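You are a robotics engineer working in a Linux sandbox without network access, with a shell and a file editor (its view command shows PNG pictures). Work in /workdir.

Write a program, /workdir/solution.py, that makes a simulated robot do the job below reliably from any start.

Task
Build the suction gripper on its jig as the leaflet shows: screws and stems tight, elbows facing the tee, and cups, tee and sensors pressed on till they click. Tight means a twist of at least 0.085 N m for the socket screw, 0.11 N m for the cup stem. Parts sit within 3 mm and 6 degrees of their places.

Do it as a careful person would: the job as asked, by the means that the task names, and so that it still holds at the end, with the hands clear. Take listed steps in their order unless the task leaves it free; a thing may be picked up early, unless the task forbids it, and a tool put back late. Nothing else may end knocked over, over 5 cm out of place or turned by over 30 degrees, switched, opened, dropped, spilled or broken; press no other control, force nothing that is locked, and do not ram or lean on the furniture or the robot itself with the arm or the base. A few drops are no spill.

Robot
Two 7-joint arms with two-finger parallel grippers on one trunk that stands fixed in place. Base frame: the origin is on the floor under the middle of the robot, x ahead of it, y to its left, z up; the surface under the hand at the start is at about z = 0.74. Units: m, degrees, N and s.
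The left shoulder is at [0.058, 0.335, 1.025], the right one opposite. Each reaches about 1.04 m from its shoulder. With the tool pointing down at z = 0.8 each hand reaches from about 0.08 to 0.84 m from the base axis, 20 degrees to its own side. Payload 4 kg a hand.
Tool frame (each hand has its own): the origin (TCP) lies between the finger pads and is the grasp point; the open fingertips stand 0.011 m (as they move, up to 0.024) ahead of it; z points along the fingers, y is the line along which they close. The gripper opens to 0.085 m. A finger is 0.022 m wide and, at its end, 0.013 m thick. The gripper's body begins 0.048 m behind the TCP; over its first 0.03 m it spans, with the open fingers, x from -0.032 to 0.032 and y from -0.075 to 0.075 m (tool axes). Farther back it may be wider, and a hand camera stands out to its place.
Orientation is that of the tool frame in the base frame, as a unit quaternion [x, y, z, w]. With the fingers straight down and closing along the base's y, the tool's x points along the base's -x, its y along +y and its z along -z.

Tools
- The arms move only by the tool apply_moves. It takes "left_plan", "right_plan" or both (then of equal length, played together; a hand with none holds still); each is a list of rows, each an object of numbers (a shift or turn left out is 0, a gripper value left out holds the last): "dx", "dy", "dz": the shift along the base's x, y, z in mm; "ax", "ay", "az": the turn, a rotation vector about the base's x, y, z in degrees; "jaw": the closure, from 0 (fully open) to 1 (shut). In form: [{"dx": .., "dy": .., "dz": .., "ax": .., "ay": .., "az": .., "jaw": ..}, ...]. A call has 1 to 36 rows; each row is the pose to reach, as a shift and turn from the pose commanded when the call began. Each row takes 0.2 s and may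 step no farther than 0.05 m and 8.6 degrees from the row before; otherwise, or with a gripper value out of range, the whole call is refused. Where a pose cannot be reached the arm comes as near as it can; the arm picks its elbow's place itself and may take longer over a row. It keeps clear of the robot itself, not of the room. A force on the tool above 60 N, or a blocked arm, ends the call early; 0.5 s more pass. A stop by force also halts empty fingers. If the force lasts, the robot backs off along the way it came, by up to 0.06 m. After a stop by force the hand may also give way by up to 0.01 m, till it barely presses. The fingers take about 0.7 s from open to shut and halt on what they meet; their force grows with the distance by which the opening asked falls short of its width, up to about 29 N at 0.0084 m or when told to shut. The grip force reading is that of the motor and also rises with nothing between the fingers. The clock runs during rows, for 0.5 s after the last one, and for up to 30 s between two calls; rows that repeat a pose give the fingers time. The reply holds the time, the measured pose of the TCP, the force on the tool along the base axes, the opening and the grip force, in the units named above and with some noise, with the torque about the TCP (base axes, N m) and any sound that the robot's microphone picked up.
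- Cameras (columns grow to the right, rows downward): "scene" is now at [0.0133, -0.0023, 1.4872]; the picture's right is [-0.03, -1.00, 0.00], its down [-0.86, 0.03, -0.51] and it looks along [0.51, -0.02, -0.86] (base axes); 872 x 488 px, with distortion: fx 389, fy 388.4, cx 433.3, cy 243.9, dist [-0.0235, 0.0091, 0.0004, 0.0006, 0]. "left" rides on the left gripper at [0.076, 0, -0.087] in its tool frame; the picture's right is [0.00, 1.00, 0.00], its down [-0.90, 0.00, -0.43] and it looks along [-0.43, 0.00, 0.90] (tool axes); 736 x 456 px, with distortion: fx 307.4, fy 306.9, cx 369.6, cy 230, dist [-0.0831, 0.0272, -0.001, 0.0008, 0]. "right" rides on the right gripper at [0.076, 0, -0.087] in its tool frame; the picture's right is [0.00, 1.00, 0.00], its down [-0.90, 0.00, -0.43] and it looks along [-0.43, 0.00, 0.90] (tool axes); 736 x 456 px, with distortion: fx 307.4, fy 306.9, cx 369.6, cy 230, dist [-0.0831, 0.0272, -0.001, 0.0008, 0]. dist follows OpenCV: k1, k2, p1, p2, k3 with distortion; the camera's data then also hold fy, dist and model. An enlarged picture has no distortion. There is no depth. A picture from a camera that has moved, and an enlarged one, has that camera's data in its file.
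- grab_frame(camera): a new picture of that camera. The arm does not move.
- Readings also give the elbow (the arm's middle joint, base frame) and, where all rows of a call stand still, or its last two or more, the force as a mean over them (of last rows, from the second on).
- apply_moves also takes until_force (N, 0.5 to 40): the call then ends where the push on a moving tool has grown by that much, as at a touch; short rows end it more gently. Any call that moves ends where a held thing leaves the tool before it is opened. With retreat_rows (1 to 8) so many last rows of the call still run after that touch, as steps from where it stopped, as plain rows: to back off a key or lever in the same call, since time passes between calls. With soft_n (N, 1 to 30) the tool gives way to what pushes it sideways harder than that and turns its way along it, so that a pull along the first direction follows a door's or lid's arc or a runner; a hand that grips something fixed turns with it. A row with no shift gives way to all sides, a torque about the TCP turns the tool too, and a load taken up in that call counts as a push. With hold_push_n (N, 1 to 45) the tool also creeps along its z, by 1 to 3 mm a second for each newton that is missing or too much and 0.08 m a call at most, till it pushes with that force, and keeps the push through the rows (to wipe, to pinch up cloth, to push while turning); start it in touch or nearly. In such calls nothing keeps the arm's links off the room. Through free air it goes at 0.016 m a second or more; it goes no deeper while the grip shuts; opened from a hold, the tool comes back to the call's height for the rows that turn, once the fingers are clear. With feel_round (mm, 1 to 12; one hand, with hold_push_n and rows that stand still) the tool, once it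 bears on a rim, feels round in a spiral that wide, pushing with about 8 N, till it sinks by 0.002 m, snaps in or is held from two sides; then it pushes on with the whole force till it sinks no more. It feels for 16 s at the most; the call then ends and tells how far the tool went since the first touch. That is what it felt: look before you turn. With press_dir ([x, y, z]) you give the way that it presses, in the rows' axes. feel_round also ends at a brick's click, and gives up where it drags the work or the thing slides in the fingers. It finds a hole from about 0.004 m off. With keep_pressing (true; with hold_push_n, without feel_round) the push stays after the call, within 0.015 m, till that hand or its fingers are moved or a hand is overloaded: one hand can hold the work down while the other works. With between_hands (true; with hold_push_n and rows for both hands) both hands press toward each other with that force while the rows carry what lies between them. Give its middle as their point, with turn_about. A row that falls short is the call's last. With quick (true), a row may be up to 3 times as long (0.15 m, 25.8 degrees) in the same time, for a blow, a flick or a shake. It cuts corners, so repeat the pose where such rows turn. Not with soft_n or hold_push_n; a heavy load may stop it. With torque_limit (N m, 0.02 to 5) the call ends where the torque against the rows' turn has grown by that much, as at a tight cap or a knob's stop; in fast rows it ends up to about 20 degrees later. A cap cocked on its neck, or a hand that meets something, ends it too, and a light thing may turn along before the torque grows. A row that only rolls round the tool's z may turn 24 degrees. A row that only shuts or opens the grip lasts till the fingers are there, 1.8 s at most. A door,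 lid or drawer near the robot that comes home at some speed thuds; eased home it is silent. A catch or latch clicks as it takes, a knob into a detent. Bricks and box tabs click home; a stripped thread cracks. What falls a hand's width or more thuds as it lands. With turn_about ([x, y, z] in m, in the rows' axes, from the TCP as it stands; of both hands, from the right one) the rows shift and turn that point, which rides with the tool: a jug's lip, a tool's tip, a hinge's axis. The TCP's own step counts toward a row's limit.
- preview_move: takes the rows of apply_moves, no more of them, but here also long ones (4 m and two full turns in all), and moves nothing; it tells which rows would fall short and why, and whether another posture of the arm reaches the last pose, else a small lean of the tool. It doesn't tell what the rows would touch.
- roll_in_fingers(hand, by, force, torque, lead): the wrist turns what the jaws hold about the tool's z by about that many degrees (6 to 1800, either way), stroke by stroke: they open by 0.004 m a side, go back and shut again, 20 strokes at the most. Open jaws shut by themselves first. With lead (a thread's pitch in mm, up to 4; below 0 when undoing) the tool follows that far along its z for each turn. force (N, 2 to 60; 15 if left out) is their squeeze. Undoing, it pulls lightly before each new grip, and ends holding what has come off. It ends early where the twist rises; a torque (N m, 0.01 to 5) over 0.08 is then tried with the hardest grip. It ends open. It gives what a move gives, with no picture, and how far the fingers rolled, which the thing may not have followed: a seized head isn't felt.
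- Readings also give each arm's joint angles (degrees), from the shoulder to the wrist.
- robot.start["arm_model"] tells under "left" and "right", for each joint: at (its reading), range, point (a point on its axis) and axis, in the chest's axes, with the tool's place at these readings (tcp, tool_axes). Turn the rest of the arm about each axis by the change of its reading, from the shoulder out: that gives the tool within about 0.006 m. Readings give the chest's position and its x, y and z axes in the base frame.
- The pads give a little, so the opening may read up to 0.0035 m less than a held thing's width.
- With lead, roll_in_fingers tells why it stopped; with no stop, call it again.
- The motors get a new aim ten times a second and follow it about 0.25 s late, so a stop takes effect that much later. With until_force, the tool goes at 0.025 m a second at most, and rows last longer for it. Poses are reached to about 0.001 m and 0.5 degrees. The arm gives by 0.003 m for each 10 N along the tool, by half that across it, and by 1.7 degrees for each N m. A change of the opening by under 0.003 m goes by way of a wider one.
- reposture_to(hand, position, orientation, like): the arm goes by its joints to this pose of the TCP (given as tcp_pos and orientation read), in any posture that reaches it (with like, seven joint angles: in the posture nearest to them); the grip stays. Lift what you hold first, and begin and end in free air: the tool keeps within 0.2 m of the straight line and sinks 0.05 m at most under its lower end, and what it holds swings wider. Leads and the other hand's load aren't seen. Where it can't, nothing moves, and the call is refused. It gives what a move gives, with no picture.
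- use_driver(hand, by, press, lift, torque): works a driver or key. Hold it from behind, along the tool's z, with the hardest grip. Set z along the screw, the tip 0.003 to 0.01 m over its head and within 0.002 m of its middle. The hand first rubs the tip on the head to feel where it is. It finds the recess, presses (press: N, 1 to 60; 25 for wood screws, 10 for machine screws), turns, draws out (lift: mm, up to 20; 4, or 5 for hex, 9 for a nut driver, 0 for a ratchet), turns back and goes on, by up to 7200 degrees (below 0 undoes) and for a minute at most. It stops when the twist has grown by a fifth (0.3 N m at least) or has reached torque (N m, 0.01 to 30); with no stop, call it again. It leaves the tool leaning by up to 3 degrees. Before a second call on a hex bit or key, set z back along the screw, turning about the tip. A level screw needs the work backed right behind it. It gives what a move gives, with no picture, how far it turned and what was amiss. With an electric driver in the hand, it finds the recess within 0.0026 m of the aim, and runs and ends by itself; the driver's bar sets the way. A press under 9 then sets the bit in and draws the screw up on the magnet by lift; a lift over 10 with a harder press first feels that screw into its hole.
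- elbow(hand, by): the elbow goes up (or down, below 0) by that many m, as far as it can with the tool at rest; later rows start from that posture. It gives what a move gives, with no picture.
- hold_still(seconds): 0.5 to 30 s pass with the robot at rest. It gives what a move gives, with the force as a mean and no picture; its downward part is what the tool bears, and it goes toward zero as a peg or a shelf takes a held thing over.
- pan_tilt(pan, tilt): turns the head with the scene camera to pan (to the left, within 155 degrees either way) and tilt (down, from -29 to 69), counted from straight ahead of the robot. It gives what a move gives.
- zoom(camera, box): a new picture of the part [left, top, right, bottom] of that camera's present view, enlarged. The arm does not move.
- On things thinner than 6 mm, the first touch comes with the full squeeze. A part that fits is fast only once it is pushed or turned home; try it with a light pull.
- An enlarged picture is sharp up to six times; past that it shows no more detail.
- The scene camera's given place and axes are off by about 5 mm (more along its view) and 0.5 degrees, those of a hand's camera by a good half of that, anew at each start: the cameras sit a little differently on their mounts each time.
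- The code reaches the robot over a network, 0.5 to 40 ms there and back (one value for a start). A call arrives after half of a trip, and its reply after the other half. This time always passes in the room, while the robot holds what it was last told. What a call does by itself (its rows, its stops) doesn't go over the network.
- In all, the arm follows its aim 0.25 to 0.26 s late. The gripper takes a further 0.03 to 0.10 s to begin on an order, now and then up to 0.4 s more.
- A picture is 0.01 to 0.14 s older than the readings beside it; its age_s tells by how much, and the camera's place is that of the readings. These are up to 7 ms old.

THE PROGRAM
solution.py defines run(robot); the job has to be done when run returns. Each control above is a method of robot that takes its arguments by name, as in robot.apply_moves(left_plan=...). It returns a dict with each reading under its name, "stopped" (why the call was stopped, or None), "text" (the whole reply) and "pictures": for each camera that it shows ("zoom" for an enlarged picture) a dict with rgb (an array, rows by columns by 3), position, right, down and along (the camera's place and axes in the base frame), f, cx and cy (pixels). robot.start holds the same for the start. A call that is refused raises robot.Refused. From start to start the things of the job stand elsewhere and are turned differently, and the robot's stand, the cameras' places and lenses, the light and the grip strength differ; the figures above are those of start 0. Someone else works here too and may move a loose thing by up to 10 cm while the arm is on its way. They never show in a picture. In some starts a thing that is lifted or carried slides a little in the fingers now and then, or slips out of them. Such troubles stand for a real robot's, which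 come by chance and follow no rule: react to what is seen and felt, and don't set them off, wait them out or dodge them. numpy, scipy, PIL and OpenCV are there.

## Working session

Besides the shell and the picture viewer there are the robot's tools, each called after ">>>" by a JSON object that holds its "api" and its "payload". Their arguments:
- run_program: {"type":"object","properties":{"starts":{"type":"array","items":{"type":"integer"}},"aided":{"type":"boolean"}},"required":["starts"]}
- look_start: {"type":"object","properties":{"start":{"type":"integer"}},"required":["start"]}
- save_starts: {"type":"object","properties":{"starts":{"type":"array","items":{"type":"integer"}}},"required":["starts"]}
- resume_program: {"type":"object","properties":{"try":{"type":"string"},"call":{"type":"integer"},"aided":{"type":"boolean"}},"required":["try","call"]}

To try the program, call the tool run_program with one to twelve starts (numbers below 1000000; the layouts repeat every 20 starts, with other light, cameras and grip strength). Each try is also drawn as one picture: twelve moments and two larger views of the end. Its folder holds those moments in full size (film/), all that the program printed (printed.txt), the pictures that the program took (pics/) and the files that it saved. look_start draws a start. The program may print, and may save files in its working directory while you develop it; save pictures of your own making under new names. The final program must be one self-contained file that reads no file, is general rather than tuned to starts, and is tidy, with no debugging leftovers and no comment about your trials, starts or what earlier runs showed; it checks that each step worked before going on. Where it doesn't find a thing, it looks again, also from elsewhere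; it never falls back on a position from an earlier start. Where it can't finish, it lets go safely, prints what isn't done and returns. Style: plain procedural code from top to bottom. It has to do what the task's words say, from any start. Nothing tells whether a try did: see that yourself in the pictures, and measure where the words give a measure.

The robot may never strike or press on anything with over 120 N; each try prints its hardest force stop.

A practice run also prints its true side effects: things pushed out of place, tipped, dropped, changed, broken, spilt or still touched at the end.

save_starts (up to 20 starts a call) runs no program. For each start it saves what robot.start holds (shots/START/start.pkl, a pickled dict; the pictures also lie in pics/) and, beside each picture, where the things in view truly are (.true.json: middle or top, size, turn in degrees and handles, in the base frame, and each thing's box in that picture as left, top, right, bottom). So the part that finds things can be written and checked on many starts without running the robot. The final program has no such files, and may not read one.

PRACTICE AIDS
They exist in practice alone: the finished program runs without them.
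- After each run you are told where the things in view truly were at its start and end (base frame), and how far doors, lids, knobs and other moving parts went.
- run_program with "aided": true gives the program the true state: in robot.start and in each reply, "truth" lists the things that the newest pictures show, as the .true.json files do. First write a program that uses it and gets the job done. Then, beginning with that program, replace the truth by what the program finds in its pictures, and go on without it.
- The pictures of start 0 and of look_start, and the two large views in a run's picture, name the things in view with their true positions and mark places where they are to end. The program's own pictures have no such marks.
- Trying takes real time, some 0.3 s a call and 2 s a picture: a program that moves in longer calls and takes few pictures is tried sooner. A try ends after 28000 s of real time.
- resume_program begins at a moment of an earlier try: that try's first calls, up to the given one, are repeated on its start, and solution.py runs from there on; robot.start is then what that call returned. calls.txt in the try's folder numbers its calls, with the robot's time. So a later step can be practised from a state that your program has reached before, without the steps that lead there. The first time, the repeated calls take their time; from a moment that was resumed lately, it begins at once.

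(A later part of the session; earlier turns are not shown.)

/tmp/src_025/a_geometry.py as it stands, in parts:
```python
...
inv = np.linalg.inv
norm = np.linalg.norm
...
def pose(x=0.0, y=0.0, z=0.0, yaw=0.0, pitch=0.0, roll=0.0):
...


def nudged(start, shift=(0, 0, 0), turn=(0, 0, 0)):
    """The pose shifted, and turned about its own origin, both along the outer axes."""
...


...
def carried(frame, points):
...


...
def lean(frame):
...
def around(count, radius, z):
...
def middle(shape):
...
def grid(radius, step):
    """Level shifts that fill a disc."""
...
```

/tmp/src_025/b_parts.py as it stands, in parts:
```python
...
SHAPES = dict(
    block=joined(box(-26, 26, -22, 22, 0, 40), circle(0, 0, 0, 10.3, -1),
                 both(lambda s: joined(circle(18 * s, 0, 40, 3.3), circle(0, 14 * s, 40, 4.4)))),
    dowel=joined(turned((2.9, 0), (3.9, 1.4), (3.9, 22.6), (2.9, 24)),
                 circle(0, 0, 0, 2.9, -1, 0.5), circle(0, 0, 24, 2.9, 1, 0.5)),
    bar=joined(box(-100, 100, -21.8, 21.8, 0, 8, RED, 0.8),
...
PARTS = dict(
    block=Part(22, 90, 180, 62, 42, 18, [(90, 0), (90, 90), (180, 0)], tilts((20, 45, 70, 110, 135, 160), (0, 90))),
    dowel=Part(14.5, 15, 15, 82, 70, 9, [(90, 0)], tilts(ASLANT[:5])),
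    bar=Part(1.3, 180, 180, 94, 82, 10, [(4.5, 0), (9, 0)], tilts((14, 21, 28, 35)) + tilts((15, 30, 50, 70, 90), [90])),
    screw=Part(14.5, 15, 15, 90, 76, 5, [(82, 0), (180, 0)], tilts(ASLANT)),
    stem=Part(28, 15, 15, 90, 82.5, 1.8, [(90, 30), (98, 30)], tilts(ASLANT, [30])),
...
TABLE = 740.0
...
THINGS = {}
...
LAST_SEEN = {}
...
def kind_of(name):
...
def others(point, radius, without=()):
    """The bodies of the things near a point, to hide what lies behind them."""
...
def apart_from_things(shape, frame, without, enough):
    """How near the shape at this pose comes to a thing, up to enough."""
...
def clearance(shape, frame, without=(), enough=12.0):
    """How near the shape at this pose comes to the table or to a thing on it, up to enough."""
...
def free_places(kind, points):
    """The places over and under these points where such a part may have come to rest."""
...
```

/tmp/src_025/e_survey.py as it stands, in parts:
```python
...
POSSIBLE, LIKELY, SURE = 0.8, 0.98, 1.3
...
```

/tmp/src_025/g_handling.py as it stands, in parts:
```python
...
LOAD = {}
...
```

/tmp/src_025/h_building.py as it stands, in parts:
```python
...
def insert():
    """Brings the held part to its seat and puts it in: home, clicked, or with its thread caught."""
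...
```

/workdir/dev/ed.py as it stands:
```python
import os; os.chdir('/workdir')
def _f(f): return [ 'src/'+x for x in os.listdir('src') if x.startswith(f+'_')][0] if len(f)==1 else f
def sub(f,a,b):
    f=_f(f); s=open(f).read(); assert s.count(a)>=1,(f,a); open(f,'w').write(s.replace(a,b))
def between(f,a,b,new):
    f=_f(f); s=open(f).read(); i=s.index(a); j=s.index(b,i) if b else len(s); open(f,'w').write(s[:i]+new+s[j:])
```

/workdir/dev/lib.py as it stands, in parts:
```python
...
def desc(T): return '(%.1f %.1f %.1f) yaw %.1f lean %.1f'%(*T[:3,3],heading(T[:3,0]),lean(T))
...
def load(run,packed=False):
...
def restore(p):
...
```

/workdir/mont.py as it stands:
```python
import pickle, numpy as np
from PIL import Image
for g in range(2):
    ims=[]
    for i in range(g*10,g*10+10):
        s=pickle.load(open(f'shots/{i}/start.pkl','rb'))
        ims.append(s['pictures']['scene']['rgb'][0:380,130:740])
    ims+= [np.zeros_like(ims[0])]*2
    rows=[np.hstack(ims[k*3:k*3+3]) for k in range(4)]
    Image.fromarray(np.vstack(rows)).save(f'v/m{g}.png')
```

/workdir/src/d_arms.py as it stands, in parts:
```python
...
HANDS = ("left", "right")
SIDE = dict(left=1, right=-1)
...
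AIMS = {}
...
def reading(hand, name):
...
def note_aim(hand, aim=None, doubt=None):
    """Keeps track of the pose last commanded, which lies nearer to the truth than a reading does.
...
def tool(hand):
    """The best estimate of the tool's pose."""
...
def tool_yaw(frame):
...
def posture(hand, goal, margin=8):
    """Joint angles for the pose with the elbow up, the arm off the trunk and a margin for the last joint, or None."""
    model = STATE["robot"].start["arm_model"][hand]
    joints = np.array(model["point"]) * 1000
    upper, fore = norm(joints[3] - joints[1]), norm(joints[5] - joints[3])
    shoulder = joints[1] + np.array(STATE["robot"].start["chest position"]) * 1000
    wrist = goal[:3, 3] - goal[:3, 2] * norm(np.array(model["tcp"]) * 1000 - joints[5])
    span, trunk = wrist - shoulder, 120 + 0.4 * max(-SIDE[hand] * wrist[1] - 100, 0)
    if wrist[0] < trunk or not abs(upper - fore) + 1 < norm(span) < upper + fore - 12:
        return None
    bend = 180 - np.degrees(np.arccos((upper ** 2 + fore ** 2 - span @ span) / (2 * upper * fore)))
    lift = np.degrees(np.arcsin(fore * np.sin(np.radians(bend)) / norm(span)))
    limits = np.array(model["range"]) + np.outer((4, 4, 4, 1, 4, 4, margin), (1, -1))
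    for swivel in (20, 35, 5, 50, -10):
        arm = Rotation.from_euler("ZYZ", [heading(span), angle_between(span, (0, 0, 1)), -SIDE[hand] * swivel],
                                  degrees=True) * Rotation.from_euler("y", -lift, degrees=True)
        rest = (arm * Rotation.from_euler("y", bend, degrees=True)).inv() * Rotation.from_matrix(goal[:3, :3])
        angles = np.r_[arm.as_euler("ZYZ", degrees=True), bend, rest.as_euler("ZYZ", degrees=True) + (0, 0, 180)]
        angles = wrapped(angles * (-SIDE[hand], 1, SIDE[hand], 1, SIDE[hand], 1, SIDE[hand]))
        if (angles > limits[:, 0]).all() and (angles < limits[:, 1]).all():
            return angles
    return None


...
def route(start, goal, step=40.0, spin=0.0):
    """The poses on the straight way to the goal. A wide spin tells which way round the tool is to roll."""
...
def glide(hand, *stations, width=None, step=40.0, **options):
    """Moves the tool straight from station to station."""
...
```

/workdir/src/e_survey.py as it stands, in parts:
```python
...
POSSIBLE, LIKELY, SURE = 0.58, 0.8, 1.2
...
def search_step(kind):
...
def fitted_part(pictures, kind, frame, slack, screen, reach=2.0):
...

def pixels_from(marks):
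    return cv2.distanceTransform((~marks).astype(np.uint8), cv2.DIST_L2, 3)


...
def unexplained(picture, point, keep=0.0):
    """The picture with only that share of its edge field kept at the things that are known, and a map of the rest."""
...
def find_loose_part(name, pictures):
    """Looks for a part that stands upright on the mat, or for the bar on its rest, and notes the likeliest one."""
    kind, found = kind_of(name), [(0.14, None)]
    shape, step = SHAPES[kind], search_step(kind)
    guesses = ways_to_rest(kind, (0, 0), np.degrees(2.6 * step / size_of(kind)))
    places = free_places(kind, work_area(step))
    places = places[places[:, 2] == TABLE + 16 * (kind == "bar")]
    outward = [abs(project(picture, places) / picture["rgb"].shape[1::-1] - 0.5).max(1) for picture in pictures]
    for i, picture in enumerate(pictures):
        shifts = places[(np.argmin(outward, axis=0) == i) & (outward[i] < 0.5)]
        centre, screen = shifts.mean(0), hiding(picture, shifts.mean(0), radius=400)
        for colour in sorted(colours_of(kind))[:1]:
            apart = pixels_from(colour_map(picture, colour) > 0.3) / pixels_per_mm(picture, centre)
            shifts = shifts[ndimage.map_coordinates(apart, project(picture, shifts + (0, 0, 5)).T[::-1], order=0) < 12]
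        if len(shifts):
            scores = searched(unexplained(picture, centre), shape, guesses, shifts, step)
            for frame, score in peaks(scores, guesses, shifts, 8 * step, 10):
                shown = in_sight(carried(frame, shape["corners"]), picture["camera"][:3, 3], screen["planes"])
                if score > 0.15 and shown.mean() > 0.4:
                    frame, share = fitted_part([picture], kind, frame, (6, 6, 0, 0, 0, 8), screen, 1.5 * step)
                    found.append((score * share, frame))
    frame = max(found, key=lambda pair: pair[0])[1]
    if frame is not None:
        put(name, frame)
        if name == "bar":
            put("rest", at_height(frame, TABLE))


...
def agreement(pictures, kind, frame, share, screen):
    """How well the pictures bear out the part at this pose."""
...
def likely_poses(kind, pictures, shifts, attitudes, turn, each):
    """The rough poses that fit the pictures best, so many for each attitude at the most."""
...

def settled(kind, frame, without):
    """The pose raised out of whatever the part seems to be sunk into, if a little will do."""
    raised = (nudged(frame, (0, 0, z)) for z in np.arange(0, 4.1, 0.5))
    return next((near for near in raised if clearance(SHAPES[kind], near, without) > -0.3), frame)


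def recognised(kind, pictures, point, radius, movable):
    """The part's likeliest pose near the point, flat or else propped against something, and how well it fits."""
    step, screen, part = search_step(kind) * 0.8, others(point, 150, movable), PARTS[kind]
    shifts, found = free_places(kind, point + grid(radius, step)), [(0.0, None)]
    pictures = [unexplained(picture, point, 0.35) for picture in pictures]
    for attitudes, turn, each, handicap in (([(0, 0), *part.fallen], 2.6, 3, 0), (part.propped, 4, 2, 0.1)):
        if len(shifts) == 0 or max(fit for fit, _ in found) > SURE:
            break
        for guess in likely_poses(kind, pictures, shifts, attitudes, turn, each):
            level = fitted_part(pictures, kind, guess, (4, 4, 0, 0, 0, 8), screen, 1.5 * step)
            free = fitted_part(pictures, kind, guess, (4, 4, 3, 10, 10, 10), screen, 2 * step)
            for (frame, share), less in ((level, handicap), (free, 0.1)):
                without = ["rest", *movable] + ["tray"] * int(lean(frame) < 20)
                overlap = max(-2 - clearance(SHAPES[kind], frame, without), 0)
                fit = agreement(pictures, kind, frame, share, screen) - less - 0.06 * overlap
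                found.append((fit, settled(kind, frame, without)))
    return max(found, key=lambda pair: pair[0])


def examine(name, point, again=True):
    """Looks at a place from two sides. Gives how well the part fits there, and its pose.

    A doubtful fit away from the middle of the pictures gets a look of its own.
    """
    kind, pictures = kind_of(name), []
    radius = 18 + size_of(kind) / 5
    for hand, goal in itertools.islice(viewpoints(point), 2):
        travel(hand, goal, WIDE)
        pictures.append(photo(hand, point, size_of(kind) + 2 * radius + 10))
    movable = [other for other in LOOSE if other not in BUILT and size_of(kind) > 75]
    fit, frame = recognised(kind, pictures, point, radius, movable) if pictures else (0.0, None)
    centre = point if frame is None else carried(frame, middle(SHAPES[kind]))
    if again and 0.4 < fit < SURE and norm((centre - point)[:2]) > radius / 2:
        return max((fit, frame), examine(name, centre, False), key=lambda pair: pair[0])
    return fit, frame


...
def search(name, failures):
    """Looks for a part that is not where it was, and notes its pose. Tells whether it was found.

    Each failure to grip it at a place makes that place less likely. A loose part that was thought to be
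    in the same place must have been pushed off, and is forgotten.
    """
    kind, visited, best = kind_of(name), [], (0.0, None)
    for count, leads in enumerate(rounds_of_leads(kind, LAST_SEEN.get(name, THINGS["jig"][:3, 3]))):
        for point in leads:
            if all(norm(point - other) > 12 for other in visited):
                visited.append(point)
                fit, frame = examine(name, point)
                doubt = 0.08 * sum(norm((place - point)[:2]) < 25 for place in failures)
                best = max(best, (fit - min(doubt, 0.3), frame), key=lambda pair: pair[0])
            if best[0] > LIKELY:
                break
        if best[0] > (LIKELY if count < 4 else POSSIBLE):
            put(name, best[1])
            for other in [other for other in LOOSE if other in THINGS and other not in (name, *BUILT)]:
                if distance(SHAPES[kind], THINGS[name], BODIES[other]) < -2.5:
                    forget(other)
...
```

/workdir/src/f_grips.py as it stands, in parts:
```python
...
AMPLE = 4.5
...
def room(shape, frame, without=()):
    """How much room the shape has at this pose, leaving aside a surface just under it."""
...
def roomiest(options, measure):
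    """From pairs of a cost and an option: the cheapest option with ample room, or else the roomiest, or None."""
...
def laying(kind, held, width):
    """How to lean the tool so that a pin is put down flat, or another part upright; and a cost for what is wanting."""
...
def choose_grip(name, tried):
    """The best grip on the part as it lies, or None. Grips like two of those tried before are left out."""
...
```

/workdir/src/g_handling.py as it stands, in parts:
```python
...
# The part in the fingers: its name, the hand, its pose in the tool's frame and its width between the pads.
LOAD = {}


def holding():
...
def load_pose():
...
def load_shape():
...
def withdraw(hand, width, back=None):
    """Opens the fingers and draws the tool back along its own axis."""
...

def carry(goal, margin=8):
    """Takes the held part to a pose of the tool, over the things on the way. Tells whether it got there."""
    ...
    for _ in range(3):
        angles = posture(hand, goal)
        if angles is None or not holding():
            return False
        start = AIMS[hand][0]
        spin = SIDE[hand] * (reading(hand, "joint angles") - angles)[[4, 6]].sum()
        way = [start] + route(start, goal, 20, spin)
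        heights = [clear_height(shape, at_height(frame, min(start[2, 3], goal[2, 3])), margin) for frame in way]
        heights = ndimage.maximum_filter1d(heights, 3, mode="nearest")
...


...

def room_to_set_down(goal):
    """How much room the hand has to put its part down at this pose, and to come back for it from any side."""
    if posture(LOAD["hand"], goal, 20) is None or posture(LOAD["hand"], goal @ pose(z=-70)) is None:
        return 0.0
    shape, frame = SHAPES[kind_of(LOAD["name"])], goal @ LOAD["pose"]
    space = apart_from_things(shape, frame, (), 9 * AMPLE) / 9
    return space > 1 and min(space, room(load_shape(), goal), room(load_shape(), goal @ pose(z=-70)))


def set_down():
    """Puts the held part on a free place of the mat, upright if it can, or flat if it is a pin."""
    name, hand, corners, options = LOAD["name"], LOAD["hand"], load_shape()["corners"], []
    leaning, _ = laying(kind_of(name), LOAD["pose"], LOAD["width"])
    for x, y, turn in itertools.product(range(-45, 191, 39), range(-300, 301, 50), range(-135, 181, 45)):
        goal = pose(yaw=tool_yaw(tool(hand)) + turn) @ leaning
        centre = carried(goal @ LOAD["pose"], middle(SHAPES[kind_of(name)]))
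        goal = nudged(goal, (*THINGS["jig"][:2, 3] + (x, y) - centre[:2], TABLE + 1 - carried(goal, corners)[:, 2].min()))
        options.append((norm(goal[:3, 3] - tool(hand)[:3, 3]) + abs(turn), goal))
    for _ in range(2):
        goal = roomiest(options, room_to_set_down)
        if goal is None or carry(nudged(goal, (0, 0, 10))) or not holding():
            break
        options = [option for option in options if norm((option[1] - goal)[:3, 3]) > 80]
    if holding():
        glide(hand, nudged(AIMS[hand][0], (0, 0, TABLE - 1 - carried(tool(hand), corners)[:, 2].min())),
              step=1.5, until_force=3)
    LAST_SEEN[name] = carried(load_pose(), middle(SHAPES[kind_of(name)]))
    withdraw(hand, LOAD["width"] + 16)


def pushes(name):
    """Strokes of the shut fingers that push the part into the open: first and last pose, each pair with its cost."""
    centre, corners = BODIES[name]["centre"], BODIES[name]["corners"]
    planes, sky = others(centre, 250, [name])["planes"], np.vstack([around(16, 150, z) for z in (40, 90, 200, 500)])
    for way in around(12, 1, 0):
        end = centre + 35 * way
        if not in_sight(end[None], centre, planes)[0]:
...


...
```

View /workdir/v.png

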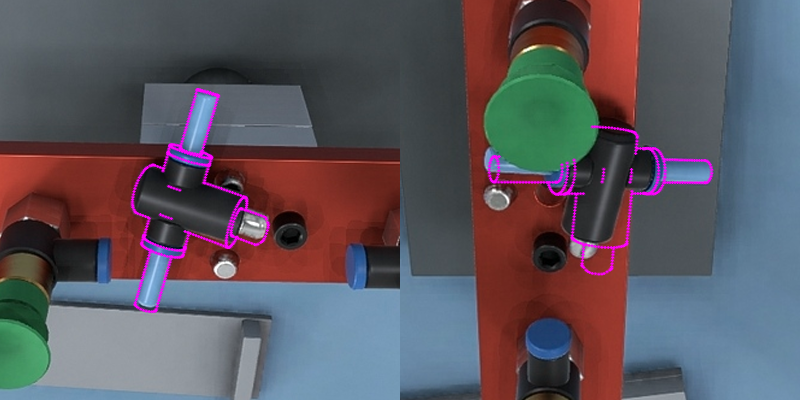

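```bash
cd /workdir; python3 - <<'EOF'
exec(open('dev/ed.py').read())
between('e','def settled(','def examine(','''def settled(kind, frame, without):
    """The pose raised out of whatever the part seems to be sunk into, if a little will do."""
    raised = (nudged(frame, (0, 0, z)) for z in np.arange(0, 4.1, 0.5))
    return next((near for near in raised if clearance(SHAPES[kind], near, without) > -0.3), frame)


def rated(kind, pictures, guess, movable, free):
    """Fits the part to the pictures from a guess, free or on its level. Gives how well it fits, and its pose."""
    step, screen = search_step(kind), others(guess[:3, 3], 150, movable)
    slack, reach = ((4, 4, 3, 10, 10, 10), 1.6 * step) if free else ((4, 4, 0, 0, 0, 8), 1.2 * step)
    frame, share = fitted_part(pictures, kind, guess, slack, screen, reach)
    without = ["rest", *movable] + ["tray"] * int(lean(frame) < 20)
    overlap = max(-2 - clearance(SHAPES[kind], frame, without), 0)
    return agreement(pictures, kind, frame, share, screen) - 0.1 * free - 0.06 * overlap, settled(kind, frame, without)


def fittest(*found):
    return max(found, key=lambda pair: pair[0])


def recognised(kind, pictures, point, radius, movable):
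    """How well the part fits near the point, and its pose: flat, or propped against something, or caught anyhow."""
    part, best = PARTS[kind], (0.0, None)
    shifts = free_places(kind, point + grid(radius, search_step(kind) * 0.8))
    pictures = [unexplained(picture, point, 0.35) for picture in pictures]
    for attitudes, turn, each, ways in (([(0, 0), *part.fallen], 2.6, 3, (False, True)), (part.propped, 4, 2, [True])):
        if len(shifts) and best[0] < SURE:
            guesses = likely_poses(kind, pictures, shifts, attitudes, turn, each)
            best = fittest(best, *(rated(kind, pictures, guess, movable, free) for guess in guesses for free in ways))
    centre, last = pose(*middle(SHAPES[kind])), 0.35
    while last < best[0] < LIKELY + 0.2:
        last, frame = best[0] + 0.02, best[1] @ centre
        guesses = [nudged(frame, (0, 0, z), 15 * axis) @ inv(centre) for z in (-3, 3) for axis in around(6, 1, 0)]
        best = fittest(best, *(rated(kind, pictures, guess, movable, True) for guess in guesses))
    return best


''')
sub('e','return max((fit, frame), examine(name, centre, False), key=lambda pair: pair[0])','return fittest((fit, frame), examine(name, centre, False))')
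sub('e','best = max(best, (fit - min(doubt, 0.3), frame), key=lambda pair: pair[0])','best = fittest(best, (fit - min(doubt, 0.3), frame))')
sub('e','frame = max(found, key=lambda pair: pair[0])[1]','frame = fittest(*found)[1]')
s=open('src/e_survey.py').read()
blk='''def fittest(*found):
    return max(found, key=lambda pair: pair[0])


'''
s=s.replace(blk,'').replace('def pixels_from(',blk.replace('):\n    return','):\n    """The best of some pairs of a fit and a pose."""\n    return')+'def pixels_from(')
open('src/e_survey.py','w').write(s)
EOF
OMP_NUM_THREADS=1 python3 dev/t30.py 025_start34 tee 447,-13,836 117 118 | tail -30
```

```text
   [445.  -9. 845.] y-95 l110 -> [445.  -8. 844.] y-96 l115 share 0.53 clr 0.4 agr 0.58
   [445.  -9. 842.] y-95 l110 -> [445.  -9. 843.] y-94 l111 share 0.42 clr -1.5 agr 0.39
   [447.  -9. 840.] y-114 l70 -> [448.  -9. 838.] y-113 l74 share 0.55 clr -3.1 agr 0.62
   [443.  -7. 840.] y-101 l70 -> [443.  -8. 840.] y-104 l69 share 0.42 clr -2.7 agr 0.33
   [443. -23. 840.] y82 l70 -> [443. -23. 838.] y79 l75 share 0.53 clr -1.3 agr 0.55
   [445.  -8. 841.] y-97 l130 -> [445.  -8. 842.] y-93 l127 share 0.47 clr -3.8 agr 0.52
   [445.  -8. 841.] y-104 l120 -> [446.  -8. 841.] y-100 l117 share 0.54 clr -3.2 agr 0.59
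   [445.  -8. 841.] y-101 l106 -> [447.  -8. 841.] y-102 l104 share 0.70 clr 0.2 agr 0.86
   [445.  -8. 841.] y-96 l100 -> [445.  -8. 842.] y-97 l100 share 0.40 clr 0.4 agr 0.39
   [445.  -8. 841.] y-91 l108 -> [445.  -8. 842.] y-94 l111 share 0.53 clr -1.6 agr 0.54
   [445.  -8. 841.] y-89 l123 -> [445.  -8. 841.] y-86 l123 share 0.51 clr -3.9 agr 0.46
   [445.  -8. 847.] y-97 l130 -> [445.  -9. 845.] y-93 l131 share 0.48 clr -1.6 agr 0.52
   [445.  -8. 847.] y-104 l120 -> [445.  -9. 846.] y-100 l121 share 0.46 clr 1.1 agr 0.42
   [445.  -8. 847.] y-101 l106 -> [444.  -8. 847.] y-102 l104 share 0.42 clr 3.2 agr 0.32
   [445.  -8. 847.] y-96 l100 -> [445.  -7. 846.] y-97 l101 share 0.34 clr 2.2 agr 0.29
   [445.  -8. 847.] y-91 l108 -> [445.  -8. 846.] y-93 l110 share 0.39 clr 0.8 agr 0.41
   [445.  -8. 847.] y-89 l123 -> [445.  -8. 845.] y-89 l124 share 0.44 clr -0.5 agr 0.39
   [447.  -8. 838.] y-103 l119 -> [447.  -8. 839.] y-100 l114 share 0.56 clr -4.0 agr 0.70
   [447.  -8. 838.] y-106 l108 -> [447.  -8. 839.] y-102 l108 share 0.49 clr -2.8 agr 0.65
   [447.  -8. 838.] y-104 l94 -> [447.  -7. 838.] y-104 l94 share 0.54 clr -2.4 agr 0.64
   [447.  -8. 838.] y-102 l89 -> [447.  -8. 839.] y-106 l92 share 0.69 clr -1.4 agr 0.79
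   [447.  -8. 838.] y-99 l99 -> [447.  -8. 839.] y-103 l100 share 0.51 clr -2.3 agr 0.63
   [447.  -8. 838.] y-98 l114 -> [447.  -8. 839.] y-97 l112 share 0.51 clr -3.8 agr 0.60
   [447.  -8. 844.] y-103 l119 -> [446.  -8. 843.] y-98 l116 share 0.65 clr -1.2 agr 0.67
   [447.  -8. 844.] y-106 l108 -> [447.  -8. 843.] y-103 l108 share 0.49 clr -0.6 agr 0.54
   [447.  -8. 844.] y-104 l94 -> [446.  -8. 842.] y-105 l92 share 0.50 clr 1.5 agr 0.62
   [447.  -8. 844.] y-102 l89 -> [446.  -9. 843.] y-105 l90 share 0.43 clr 2.0 agr 0.59
   [447.  -8. 844.] y-99 l99 -> [447.  -8. 844.] y-103 l100 share 0.47 clr 0.6 agr 0.54
   [447.  -8. 844.] y-98 l114 -> [446.  -8. 843.] y-97 l115 share 0.57 clr -0.4 agr 0.69
0.7594079451803942 (450.3 9.2 845.3) yaw -16.5 lean 103.9 156.118803024292
```

View /workdir/v.png

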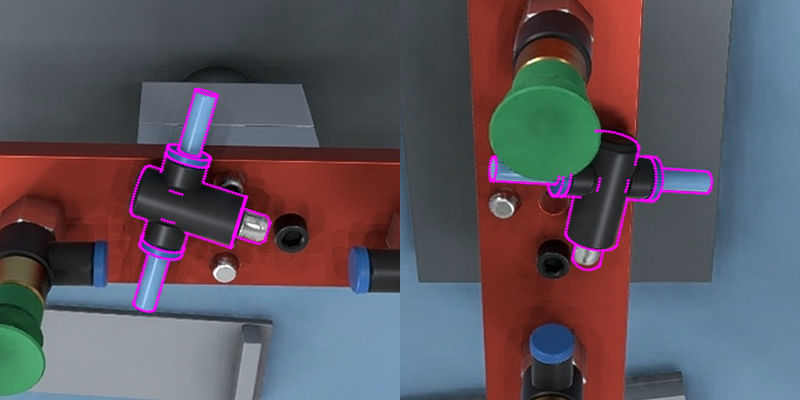

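```bash
cd /workdir; python3 - <<'EOF'
exec(open('dev/ed.py').read())
sub('e','(LIKELY if count < 4 else POSSIBLE)','(LIKELY if count < 2 else POSSIBLE)')
EOF
grep -n "build_in.*screw 2" runs/025_start35/out.txt; dev/sl.sh 025_start35 300 425 'fit |sight_|carry|choose' | cut -c1-170;  python3 dev/tw.py 2>/dev/null | head; grep -h "ended screw" runs/02[25]*/out.txt | awk '{print $(NF-1)}' | tr '\n' ' '
```

```text
147: 313.3 > build_in #156 screw 2
 300.5 ! #141 left (407.3 23.5 856.5 y67.0) F [0.6, 0.3, 0.2] op 8.90 the torque grew
        tw 7 6
 306.8 ! #147 left (412.3 23.9 855.7 y105.0 l179.8) F [0.0, -0.4, 0.3] op 9.70 the torque grew
        tw 13 15 6 17
 309.7 < tighten = True
 311.6 < ended screw 1 TRUE [-1.5, 1.0, 0.0] y79.0 t0
 313.3 < build_in = True
 313.3 > build_in #156 screw 2
 324.6 < look left screw 2 = True (316.3 325.4 745.0 y2.2) TRUE [0.7, 0.6, 0.0] y-88.0 t0
 328.9 < pick screw 2 [build in left 9.60 14] = True
 328.9 < way_out left = [[0, 0, 4] [0, 0, 14]]
 330.5 > insert #165
 335.0 < measure_load pic30 = None (0.8 -0.2 39.6 y45.0 l179.6) prior (0.1 0.0 39.5 y45.0) TRUE [-0.2, -0.1, -0.1] y-103.0 t0
 339.2 ! #169 left (409.7 68.9 861.7 y57.6 l179.5) F [-1.0, -0.3, 0.6] op 8.60 force
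 339.2 < push_down 19 5 = None foot (410.3 69.7 822.1 y12.6 l0.3)
 347.3 ! #170 left (410.7 67.7 861.3 y122.3 l179.4) F [-4.7, 1.9, 3.1] op 8.40 {'hold_push_n': 4.0}
 352.8 < is_fast left = True
 352.8 < start_thread left = True
 352.8 < insert = True
 352.8 > run_down #175 left screw 2
 413.1 < run_down = None
 413.1 > tighten #191 left screw 2
y61.0 y57.0 y6.0 y-44.0 y-58.0 y48.0 y76.0 y61.0 y46.0 y78.0 y0.0 y-12.0 y78.0 y-113.0 y63.0 y-172.0 y106.0 y105.0 y68.0 y-140.0 y112.0 y110.0 y83.0 y60.0 y66.0 y81.0 y-31.0 y44.0 y47.0 y61.0 y74.0 y79.0 y-174.0 y78.0 y83.0 
```

```bash
cd /workdir; dev/sl.sh 025_start34 2068 2480 'fit |sight_|spots' | cut -c1-190 | head -50
```

```text
2068.7 < pick sensor 1 [build in left 11.90 14] = True
2068.7 < way_out left = [[0, 0, 4] [0, 0, 14]]
2070.3 > insert #871
2075.0 ! #872 left (486.9 56.6 951.9 y-40.1 l178.3) F [-0.6, 0.2, -0.2] op 21.40 heard: thud
2076.7 FORCED drop sensor 1 at (59.3 -26.6 153.6 y-130.2 l1.6)
2076.7 < carry (457.7 -90.0 897.0 y-76.1 l177.5) = False
2076.7 < insert = False
2076.7 > search #874 sensor 1 []
2086.5 > examine #878 sensor 1 [453.1, -25.0, 836.0]
2101.3 < examine = [0.05 (437.7 -33.1 883.0 y180.0)] TRUE [54.3, 112.1, -74.5] y-126.0 t0 24s
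2155.0 > examine #901 sensor 1 [504.5, 140.7, 746.0]
2170.3 < examine = [0.13 (546.9 169.0 745.9 y18.3 l90.0)] TRUE [-28.7, -85.9, 36.1] y-126.0 t0 17s
2170.3 > examine #909 sensor 1 [480.5, 47.7, 836.0]
2197.6 > examine #917 sensor 1 [492.5, 76.3, 782.9] False
2237.4 < examine = [1.32 (492.9 77.6 757.0 y-0.2 l0.3)] TRUE [-1.0, 1.5, -1.5] y-126.0 t0 6s
2237.4 < examine = [1.32 (492.9 77.6 757.0 y-0.2 l0.3)] TRUE [-1.0, 1.5, -1.5] y-126.0 t0 32s
2237.4 < search = True 80s
2237.4 < choose_grip sensor 1 = [set down left (501.7 77.5 798.6 y-0.2 l150.0) 12.01 14] 7s
2256.8 < look left sensor 1 = True (492.1 79.6 757.0 y-0.4 l0.3) TRUE [-0.1, -0.5, -1.5] y-126.0 t0
2261.2 < pick sensor 1 [set down left 12.01 14] = True
2261.2 < way_out left = [[0, 0, 4] [25.5, -0.2, 54.3]]
2265.3 > set_down #934
2281.3 ! #937 left (595.4 106.0 845.0 y-77.8 l134.5) F [0.6, -1.0, 0.9] op 11.60 the arm was blocked (upper arm on something outside) one
2282.5 ! #938 left (600.1 99.5 846.5 y-79.3 l133.1) F [-0.8, -0.4, -0.3] op 11.60 the arm was blocked (upper arm on something outside) one
2282.5 < carry (601.2 108.1 776.0 y-45.6 l135.0) = False 3s
2285.8 ! #939 left (603.2 91.1 850.3 y-81.4 l131.2) F [-0.1, 0.0, 0.7] op 11.60 the arm was blocked (upper arm on something outside) one
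2287.7 ! #940 left (603.4 83.7 854.0 y-84.6 l130.0) F [0.9, 0.2, -0.9] op 11.60 the arm was blocked (upper arm on something outside) one
2289.6 ! #941 left (602.8 74.7 855.2 y-88.5 l129.1) F [-0.5, 0.4, -0.3] op 11.60 the arm was blocked (upper arm on something outside) one
2289.6 < carry (519.6 -200.2 776.0 y-0.6 l135.0) = False
2292.6 ! #942 left (608.0 68.7 860.3 y-90.4 l127.4) F [-0.3, -0.2, 0.3] op 11.60 the arm was blocked (upper arm on something outside) one
2293.5 ! #943 left (608.0 68.8 860.2 y-90.4 l127.4) F [0.4, -0.3, 0.5] op 27.80 heard: thud
2294.4 < set_down = None 8s
2294.4 > search #944 sensor 1 []
2296.0 > examine #947 sensor 1 [671.0, -0.5, 746.0]
2315.2 > examine #955 sensor 1 [651.6, 10.6, 746.3] False
2341.7 < examine = [1.36 (631.5 26.4 743.8 y-20.2 l88.7)] TRUE [-0.9, 0.2, 1.6] y54.0 t90 4s
2341.7 < examine = [1.36 (631.5 26.4 743.8 y-20.2 l88.7)] TRUE [-0.9, 0.2, 1.6] y54.0 t90 21s
2341.7 < search = True 22s
2341.7 < choose_grip sensor 1 = [set down left (652.9 10.8 764.9 y-37.0) 12.18 14]
2355.8 < look left sensor 1 = True (629.0 27.1 743.8 y-20.0 l88.7) TRUE [1.5, -0.5, 1.6] y54.0 t90
2360.2 < pick sensor 1 [set down left 12.18 14] = True
2360.2 < way_out left = [[0, 0, 4] [0, 0, 14]]
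2361.8 > set_down #972
2364.9 < carry (648.5 99.6 777.3 y-36.5) = True
2369.3 < set_down = None
2369.3 > search #976 sensor 1 []
2379.6 > examine #980 sensor 1 [669.5, 87.8, 746.0]
2390.2 > examine #988 sensor 1 [649.6, 101.4, 746.0] False
2422.5 < examine = [1.37 (628.0 117.2 746.0 y-36.3 l90.0)] TRUE [0.8, -0.4, 0.0] y53.0 t90 4s
2422.5 < examine = [1.37 (628.0 117.2 746.0 y-36.3 l90.0)] TRUE [0.8, -0.4, 0.0] y53.0 t90 23s
```

```bash
cd /workdir; ls runs/025_start34/film; cat > /tmp/t31.py <<'EOF'
import sys; sys.path.insert(0,'/workdir/dev')
from lib import *
P=load('025_start34',True)
for p in P:
    r=p['reading']
    if 2250<r['clock']<2330: print(p['n'],p['tag'],r['clock'],r['left_joint angles'],r['left_elbow'])
start=pose(501.7+25,77.5,798.6+54,-0.2,0,0)
p=[q for q in P if q['tag']=='look' and q['reading']['clock']<2260][-1]; restore(p)
for h in HANDS: note_aim(h)
S=nudged(tool('left')@pose(z=35),(25,0,54)); print(desc(S),S[:3,2],posture('left',S))
g=choose_grip('sensor 1',[]); held=inv(g.pose)@THINGS['sensor 1']; lean_,_=laying('sensor',held,12)
for turn in range(-135,181,45):
    G=nudged(pose(yaw=tool_yaw(S)+turn)@lean_,(601,108,776)); a=posture('left',G,20)
    if a is None: continue
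    spin=(np.array(p['reading']['left_joint angles'])-a)[[4,6]].sum()
    print(turn,desc(G),G[:3,2],a,spin,sum(posture('left',f,0) is None for f in route(S,G,20,spin)))
EOF
OMP_NUM_THREADS=1 python3 /tmp/t31.py
```

```text
00_0s.png
01_77s.png
02_139s.png
03_232s.png
04_368s.png
05_572s.png
06_942s.png
07_1164s.png
08_1436s.png
09_1777s.png
10_2225s.png
11_2702s.png
171 look 2256.8 [14.7, 65.1, -22.4, 48.8, 6.1, 95.2, -30.3] [0.429, 0.2375, 1.2044]
172 spots_from_hand 2296.0 [-5.4, 116.1, -137.1, 130.1, -34.5, -117.1, -175.6] [0.4358, 0.3804, 0.8444]
173 examine 2298.0 [-5.3, 114.3, -138.3, 128.6, -36.7, -117.4, -175.2] [0.4432, 0.3817, 0.8544]
174 examine 2315.2 [28.4, 62.1, -22.8, 25.4, 20.0, 94.3, 97.1] [0.3869, 0.1601, 1.2192]
(526.9 77.0 851.9) yaw -0.1 lean 149.9 [-0.5   0.   -0.86] [ 15.52  64.42 -22.06  44.52   5.37  99.9  -30.45]
-135 (601.0 108.0 776.0) yaw -135.1 lean 135.0 [-0.5  -0.5  -0.71] [  0.81  78.47 -20.41  35.12 -15.54  95.16 127.46] -136.1151845489859 0
-90 (601.0 108.0 776.0) yaw -90.1 lean 135.0 [-0.   -0.71 -0.71] [-12.24  60.31 -23.15  85.77 -38.23  43.14 120.32] -106.29643229866409 0
-45 (601.0 108.0 776.0) yaw -45.1 lean 135.0 [ 0.5  -0.5  -0.71] [-25.81  66.42 -56.45 116.84 146.39  26.56 -90.03] -80.56000815174356 0
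0 (601.0 108.0 776.0) yaw -0.1 lean 135.0 [ 0.71 -0.   -0.71] [  17.23   52.42  -25.48  116.75  126.48   48.92 -147.33] -3.351834005165486 0
45 (601.0 108.0 776.0) yaw 44.9 lean 135.0 [ 0.5   0.5  -0.71] [  31.51   60.37  -23.13   85.58   75.59   69.26 -140.25] 40.46048331638353 0
90 (601.0 108.0 776.0) yaw 89.9 lean 135.0 [ 0.    0.71 -0.71] [  34.37   78.6   -20.4    34.78   51.43  102.87 -138.87] 63.24764399721109 0
```

```bash
cd /workdir; cat > /tmp/t32.py <<'EOF'
import sys; sys.path.insert(0,'/workdir/dev')
from lib import *
Z=[];Q=[]
for run in sorted(glob.glob('runs/02[25]_*')):
    with open(run+'/pics.pkl','rb') as f:
        while True:
            try: p=pickle.load(f)
            except EOFError: break
            if p['source'] in HANDS:
                h=p['source']; r=p['reading']; q=r[h+'_joint angles']; z=r[h+'_elbow'][2]; Z.append(z); Q.append(q)
                if z<1.12 or abs(q[4])>95 or q[5]<18: print(run[5:],p['n'],p['tag'],h,q,z)
print(np.percentile(Z,[0,1,5,50])); print(np.percentile(Q,[0,1,50,99,100],axis=0))
EOF
OMP_NUM_THREADS=1 python3 /tmp/t32.py; cat dev/t12.py
```

```text
022_start5 41 look left [-34.9, 39.0, -43.4, 138.4, -8.3, -6.8, -115.9] 1.3579
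022_start6 38 view_of left [2.0, 62.9, -80.1, 86.7, -117.8, -82.9, 35.2] 1.222
022_start6 39 view_of left [1.8, 62.6, -80.3, 86.6, -118.0, -83.1, 37.5] 1.2243
022_start6 40 view_of left [0.5, 66.6, -85.2, 87.9, -113.7, -86.3, -2.1] 1.1968
022_start9 37 look left [1.4, 23.7, -21.8, 141.0, 86.3, 4.6, 79.7] 1.4108
022_start9 41 look left [-5.0, 25.5, -30.6, 141.7, 95.1, 10.5, 65.4] 1.405
022_start9 45 look left [-8.6, 25.7, -33.7, 142.1, 95.6, 12.2, 62.9] 1.4074
022_start9 56 view_of left [10.5, 59.8, -70.7, 79.4, -123.7, -79.4, 40.0] 1.2423
022_start9 57 view_of left [7.9, 73.6, -92.7, 80.0, -105.8, -95.4, 30.0] 1.1509
025_start30 29 look right [10.5, 51.2, -38.9, 132.0, 116.5, 68.1, 22.8] 1.2884
025_start30 33 look right [9.3, 52.2, -40.4, 132.2, 117.1, 69.3, 23.3] 1.2871
025_start30 39 look right [15.3, 53.8, -40.5, 137.0, 114.7, 74.3, 14.4] 1.2773
025_start30 41 look right [13.9, 53.9, -40.8, 139.1, 116.5, 75.0, 13.2] 1.2767
025_start32 30 look right [9.1, 31.2, -29.7, 129.1, 49.2, 13.3, -28.3] 1.3848
025_start34 172 spots_from_hand left [-5.4, 116.1, -137.1, 130.1, -34.5, -117.1, -175.6] 0.8444
025_start34 173 examine left [-5.3, 114.3, -138.3, 128.6, -36.7, -117.4, -175.2] 0.8544
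025_start35 45 view_of left [5.0, 64.3, -86.8, 91.1, -115.8, -86.6, 28.3] 1.2135
025_start35 46 view_of left [17.8, 40.4, -43.3, 92.7, -148.6, -59.3, 16.1] 1.3499
025_start36 50 look left [-11.6, 42.2, -44.3, 132.0, 124.5, 30.1, 65.6] 1.3396
025_start39 58 look right [-24.5, 43.7, -41.3, 128.7, -12.3, 12.2, -85.0] 1.3305
[0.84 1.22 1.27 1.37]
[[-152.2    12.1  -143.4    25.4  -148.6  -117.4  -175.6 ]
 [ -90.49   14.3  -113.45   37.77  -25.6    27.98 -140.77]
 [   5.3    34.2   -40.5    97.4    21.8    60.7    40.3 ]
 [  62.97   62.65   26.8   136.5    53.33   90.    158.9 ]
 [  78.7   116.1    70.    142.1   124.5   110.3   168.1 ]]
# no-grip statistics for random fallen poses
import sys
args=sys.argv[1:]; sys.argv=sys.argv[:1]
exec(open('/workdir/dev/t1.py').read())
rng=np.random.default_rng(int(args[0])); names=args[2:] or list(STEPS)
names=[n.replace('_',' ') for n in names]
C=collections.defaultdict(collections.Counter); bad=[]
t0=time.time()
while time.time()-t0<float(args[1]):
    n=int(rng.integers(12)); name=names[rng.integers(len(names))]; layout(n); kind=kind_of(name)
    if name not in THINGS: continue
    for o in STEPS:
        if o==name: break
        BUILT.append(o); put(o,seat_of(o))
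    src=BODIES[name]['centre']; forget(name)
    for _ in range(200):
        p=src+(seat_of(name)[:3,3]-src)*rng.random()+np.r_[rng.normal(0,30,2),0]
        pl=free_places(kind,p[None])
        if kind=='bar': pl=pl[:1] if len(pl) and pl[0][2]<741 else pl[1:]
        if not len(pl): continue
        ways=[(0,0),*[w for w in PARTS[kind].fallen if kind!='bar' or w==(90,90)]]; w=ways[rng.integers(len(ways))]
        if kind in PINS and rng.random()<.8: w=ways[1]
        T=resting(kind,pl[0]+(0,0,.3),rng.uniform(0,360),*w)
        if clearance(SHAPES[kind],nudged(T,(0,0,1)))>0.2: break
    else: continue
    if rng.random()<.5 and pl[0][2]<741:
        d=around(36,1,0)[rng.integers(36)]
        for _ in range(60):
            if clearance(SHAPES[kind],nudged(T,d+(0,0,1)))<0.3: break
            T=nudged(T,d)
    put(name,T); t=time.time(); g=choose_grip(name,[]); t=time.time()-t
    C[kind][g.use if g else 'NONE']+=1; C[kind]['maxt']=max(C[kind]['maxt'],int(t))
    if g is None: print(n,name,w,desc(inv(THINGS['jig'])@T),'near',[o for o in BODIES if o!=name and distance(SHAPES[kind],T,BODIES[o])<15],flush=True)
for k,v in C.items(): print(k,dict(v))
```

```bash
cd /workdir; dev/sl.sh 025_start35 413 440 'fit |sight_|carry|choose' | cut -c1-170; for r in 022_start5 022_start6 022_start9 025_start35; do grep "< pick \(screw\|dowel\|stem\)" runs/$r/out.txt | cut -c1-100 | head -7; done
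```

```text
 413.1 < run_down = None
 413.1 > tighten #191 left screw 2
 428.2 ! #200 left (410.1 74.1 854.5 y91.8 l179.9) F [-0.4, 0.0, 0.7] op 9.50 the torque grew
        tw 10 11 14 12 16
 431.9 < tighten = True
 433.8 < ended screw 2 TRUE [-0.9, 0.1, 0.0] y-174.0 t0
 435.5 < build_in = True
 435.5 > build_in #210 stem 1
  73.7  < pick dowel 1 [build in left (424.4 163.4 783.8 y-74.0 l180.0) 7.80 14] = True 
  94.8  < pick dowel 2 [build in left (479.4 164.3 783.8 y-74.0 l180.0) 7.80 14] = True 
 168.8  < pick screw 1 [build in left (423.5 217.4 783.9 y46.0 l180.0) 9.60 14] = True 
 286.3  < pick screw 2 [build in left (422.5 271.4 783.9 y46.0 l180.0) 9.60 14] = True 
 343.9  < pick screw 2 [set down left (438.0 187.9 784.5 y-139.8 l163.0) 20.00 14] = False 
 398.1  < pick screw 2 [set down left (429.3 204.3 782.5 y127.0 l150.0) 5.80 14] = False 
 454.6  < pick screw 2 [set down left (436.1 194.4 784.5 y-133.6 l163.0) 20.00 14] = False 
  92.9  < pick dowel 1 [build in left (386.2 203.9 783.8 y-80.8 l180.0) 7.80 14] = True 
 114.8  < pick dowel 2 [build in left (440.5 212.7 783.8 y-65.8 l180.0) 7.80 14] = True 
 170.9  < pick screw 1 [build in left (377.6 257.3 783.9 y54.2 l180.0) 9.60 14] = True 
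 290.9  < pick screw 2 [build in left (368.9 310.6 783.9 y54.2 l180.0) 9.60 14] = True 
 347.5  < pick screw 2 [set down left (417.7 203.3 780.4 y-41.5 l180.0) 9.60 14] = True 
 399.0  < pick screw 2 [hand over right (396.1 -187.2 765.3 y-43.7 l180.0) 5.80 14] = True 
 623.2  < pick stem 1 [build in left (431.9 266.0 799.4 y69.2 l180.0) 8.88 14] = True 
 189.3  < pick dowel 1 [build in left (361.6 123.7 783.8 y-91.8 l180.0) 7.80 14] = True 
 210.9  < pick dowel 2 [build in left (416.6 122.0 783.8 y-76.8 l180.0) 7.80 14] = True 
 261.8  < pick screw 1 [build in left (363.3 177.7 783.9 y43.2 l180.0) 9.60 14] = True 
 419.2  < pick screw 2 [build in left (365.0 231.7 783.9 y43.2 l180.0) 9.60 14] = True 
 475.4  < pick screw 2 [set down left (374.5 196.1 784.5 y175.5 l163.0) 20.00 14] = False 
 514.1  < pick screw 2 [set down left (375.7 203.6 784.5 y-179.3 l163.0) 20.00 14] = False 
 545.9  < pick screw 2 [set down left (377.7 211.7 784.5 y-175.9 l163.0) 20.00 14] = False 
 113.0  < pick dowel 1 [build in left (320.8 217.6 783.8 y-102.8 l180.0) 7.80 14] = True 
 135.8  < pick dowel 2 [build in left (375.7 219.7 783.8 y-87.8 l180.0) 7.80 14] = True 
 187.7  < pick screw 1 [build in left (318.7 271.6 783.9 y47.2 l180.0) 9.60 14] = True 
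 328.9  < pick screw 2 [build in left (316.6 325.5 783.9 y47.2 l180.0) 9.60 14] = True 
 450.2  < pick stem 1 [build in left (373.7 273.7 799.4 y62.2 l180.0) 8.88 14] = True 
 510.8  < pick stem 1 [set down left (317.8 83.1 763.7 y-159.5 l165.0) 50.36 7] = True 
 562.2  < pick stem 1 [hand over left (561.9 135.8 766.6 y-70.0 l180.0) 19.50 14] = True 
```

```bash
cd /workdir; python3 - <<'EOF'
exec(open('dev/ed.py').read())
sub('d','''    limits = np.array(model["range"]) + np.outer((4, 4, 4, 1, 4, 4, margin), (1, -1))
''','''    limits = np.array(model["range"], float) + np.outer((4, 4, 4, 1, 4, 4, margin), (1, -1))
    limits[4], limits[5, 0] = (-100, 100), 12
''')
sub('d','''"""Joint angles for the pose with the elbow up, the arm off the trunk and a margin for the last joint, or None."""''','''"""Joint angles for the pose, with a margin for the last joint, or None.

    The elbow is up, the arm off the trunk, and the wrist bent downward, as the elbow swings round where it straightens.
    """''')
between('g','def room_to_set_down','def pushes(','''def room_to_set_down(goal):
    """How much room the hand has to put its part down at this pose, and to come back for it from any side."""
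    hand, shape = LOAD["hand"], SHAPES[kind_of(LOAD["name"])]
    if posture(hand, goal, 20) is None or posture(hand, goal @ pose(z=-70)) is None:
        return 0.0
    space = apart_from_things(shape, goal @ LOAD["pose"], (), 9 * AMPLE) / 9
    if space < 1 or any(posture(hand, frame, 0) is None for frame in way_to(hand, goal)[3::3]):
        return 0.0
    return min(space, room(load_shape(), goal), room(load_shape(), goal @ pose(z=-70)))


def set_down():
    """Puts the held part on a free place of the mat that was not used before: upright if it can, a pin flat."""
    name, hand, corners, options = LOAD["name"], LOAD["hand"], load_shape()["corners"], []
    leaning, _ = laying(kind_of(name), LOAD["pose"], LOAD["width"])
    for x, y, turn in itertools.product(range(-45, 191, 39), range(-300, 301, 50), range(-135, 181, 45)):
        goal = pose(yaw=tool_yaw(tool(hand)) + turn) @ leaning
        place = THINGS["jig"][:2, 3] + (x, y) - carried(goal @ LOAD["pose"], middle(SHAPES[kind_of(name)]))[:2]
        goal = nudged(goal, (*place, TABLE + 1 - carried(goal, corners)[:, 2].min()))
        options.append((norm(goal[:3, 3] - tool(hand)[:3, 3]) + abs(turn), goal))
    for _ in range(2):
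        goal = roomiest([(cost + 300 * sum(norm(goal[:3, 3] - place) < 70 for place in SET_DOWN_AT), goal)
                         for cost, goal in options], room_to_set_down)
        if goal is None or not holding():
            break
        SET_DOWN_AT.append(goal[:3, 3])
        if carry(nudged(goal, (0, 0, 30)), 20):
            break
    if holding():
        glide(hand, nudged(AIMS[hand][0], (0, 0, TABLE - 1 - carried(tool(hand), corners)[:, 2].min())),
              step=2, until_force=3)
    LAST_SEEN[name] = carried(load_pose(), middle(SHAPES[kind_of(name)]))
    withdraw(hand, LOAD["width"] + 16)


''')
sub('g','''LOAD = {}
''','''LOAD = {}
SET_DOWN_AT = []
''')
sub('g','''def carry(goal, margin=8):''','''def way_to(hand, goal):
    """The poses on the straight way to the goal, turning the way round that the wrist's range allows."""
    spin = SIDE[hand] * (reading(hand, "joint angles") - posture(hand, goal))[[4, 6]].sum()
    return [AIMS[hand][0], *route(AIMS[hand][0], goal, 20, spin)]


def carry(goal, margin=8):''')
sub('g','''        angles = posture(hand, goal)
        if angles is None or not holding():
            return False
        start = AIMS[hand][0]
        spin = SIDE[hand] * (reading(hand, "joint angles") - angles)[[4, 6]].sum()
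        way = [start] + route(start, goal, 20, spin)
''','''        if posture(hand, goal) is None or not holding():
            return False
        start, way = AIMS[hand][0], way_to(hand, goal)
''')
EOF
ls /tmp/lay*.pkl; ls runs/017_start0; (OMP_NUM_THREADS=1 timeout 560 python3 dev/t12.py 1 420 > /tmp/a1.txt 2>&1 &) ; OMP_NUM_THREADS=1 timeout 560 python3 dev/t12.py 2 420 > /tmp/a2.txt 2>&1; sleep 20; cat /tmp/a1.txt /tmp/a2.txt
```

```text
/tmp/lay0.pkl
/tmp/lay1.pkl
/tmp/lay10.pkl
/tmp/lay11.pkl
/tmp/lay2.pkl
/tmp/lay3.pkl
/tmp/lay4.pkl
/tmp/lay5.pkl
/tmp/lay6.pkl
/tmp/lay7.pkl
/tmp/lay8.pkl
/tmp/lay9.pkl
calls.txt
film.png
pics.pkl
printed.txt
solution.py
7 spacer 2 (90, 0) (29.0 9.7 24.2) yaw 161.4 lean 90.0 near ['jig', 'block']
10 cup 1 (80, 0) (-52.2 10.5 24.2) yaw 112.1 lean 80.0 near ['jig', 'dowel 2', 'screw 1', 'stem 1', 'block', 'bar']
2 spacer 2 (90, 0) (51.7 -10.4 24.2) yaw 108.9 lean 90.0 near ['jig', 'block']
3 cup 2 (180, 0) (40.2 17.5 34.1) yaw -115.8 lean 180.0 near ['jig', 'block']
10 elbow 2 (90, 90) (50.0 31.0 25.1) yaw -75.2 lean 90.0 near ['jig', 'block']
elbow {'set down': 6, 'maxt': 41, 'build in': 1, 'NONE': 1}
screw {'set down': 2, 'maxt': 18, 'hand over': 2}
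block {'set down': 4, 'maxt': 2}
stem {'hand over': 1, 'maxt': 38, 'set down': 4}
spacer {'NONE': 2, 'maxt': 56, 'build in': 3}
bar {'set down': 3, 'maxt': 0}
dowel {'set down': 11, 'maxt': 19, 'hand over': 4}
cup {'set down': 4, 'maxt': 51, 'build in': 1, 'NONE': 2}
tee {'set down': 2, 'maxt': 3, 'hand over': 1}
sensor {'set down': 2, 'maxt': 1}
10 cup 2 (80, 0) (-41.1 5.1 24.2) yaw -28.4 lean 80.0 near ['jig', 'stem 1', 'block', 'bar']
7 sensor 1 (180, 0) (33.1 3.7 69.3) yaw -52.3 lean 180.0 near ['jig', 'screw 2', 'block', 'bar']
3 spacer 2 (0, 0) (24.9 -23.6 16.3) yaw 9.3 lean 0.0 near ['jig']
5 screw 2 (82, 0) (43.9 22.6 19.1) yaw -147.5 lean 82.0 near ['jig', 'block']
screw {'set down': 7, 'maxt': 19, 'hand over': 1, 'NONE': 1, 'build in': 1}
elbow {'build in': 1, 'maxt': 19, 'set down': 8}
stem {'set down': 6, 'maxt': 5, 'hand over': 2}
spacer {'build in': 2, 'maxt': 46, 'set down': 4, 'NONE': 1}
dowel {'build in': 2, 'maxt': 0, 'set down': 2, 'hand over': 1}
cup {'NONE': 1, 'maxt': 65, 'set down': 2, 'build in': 1}
sensor {'hand over': 1, 'maxt': 100, 'set down': 4, 'NONE': 1}
tee {'set down': 1, 'maxt': 2, 'hand over': 1}
block {'set down': 2, 'maxt': 2}
bar {'set down': 5, 'maxt': 0}
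```

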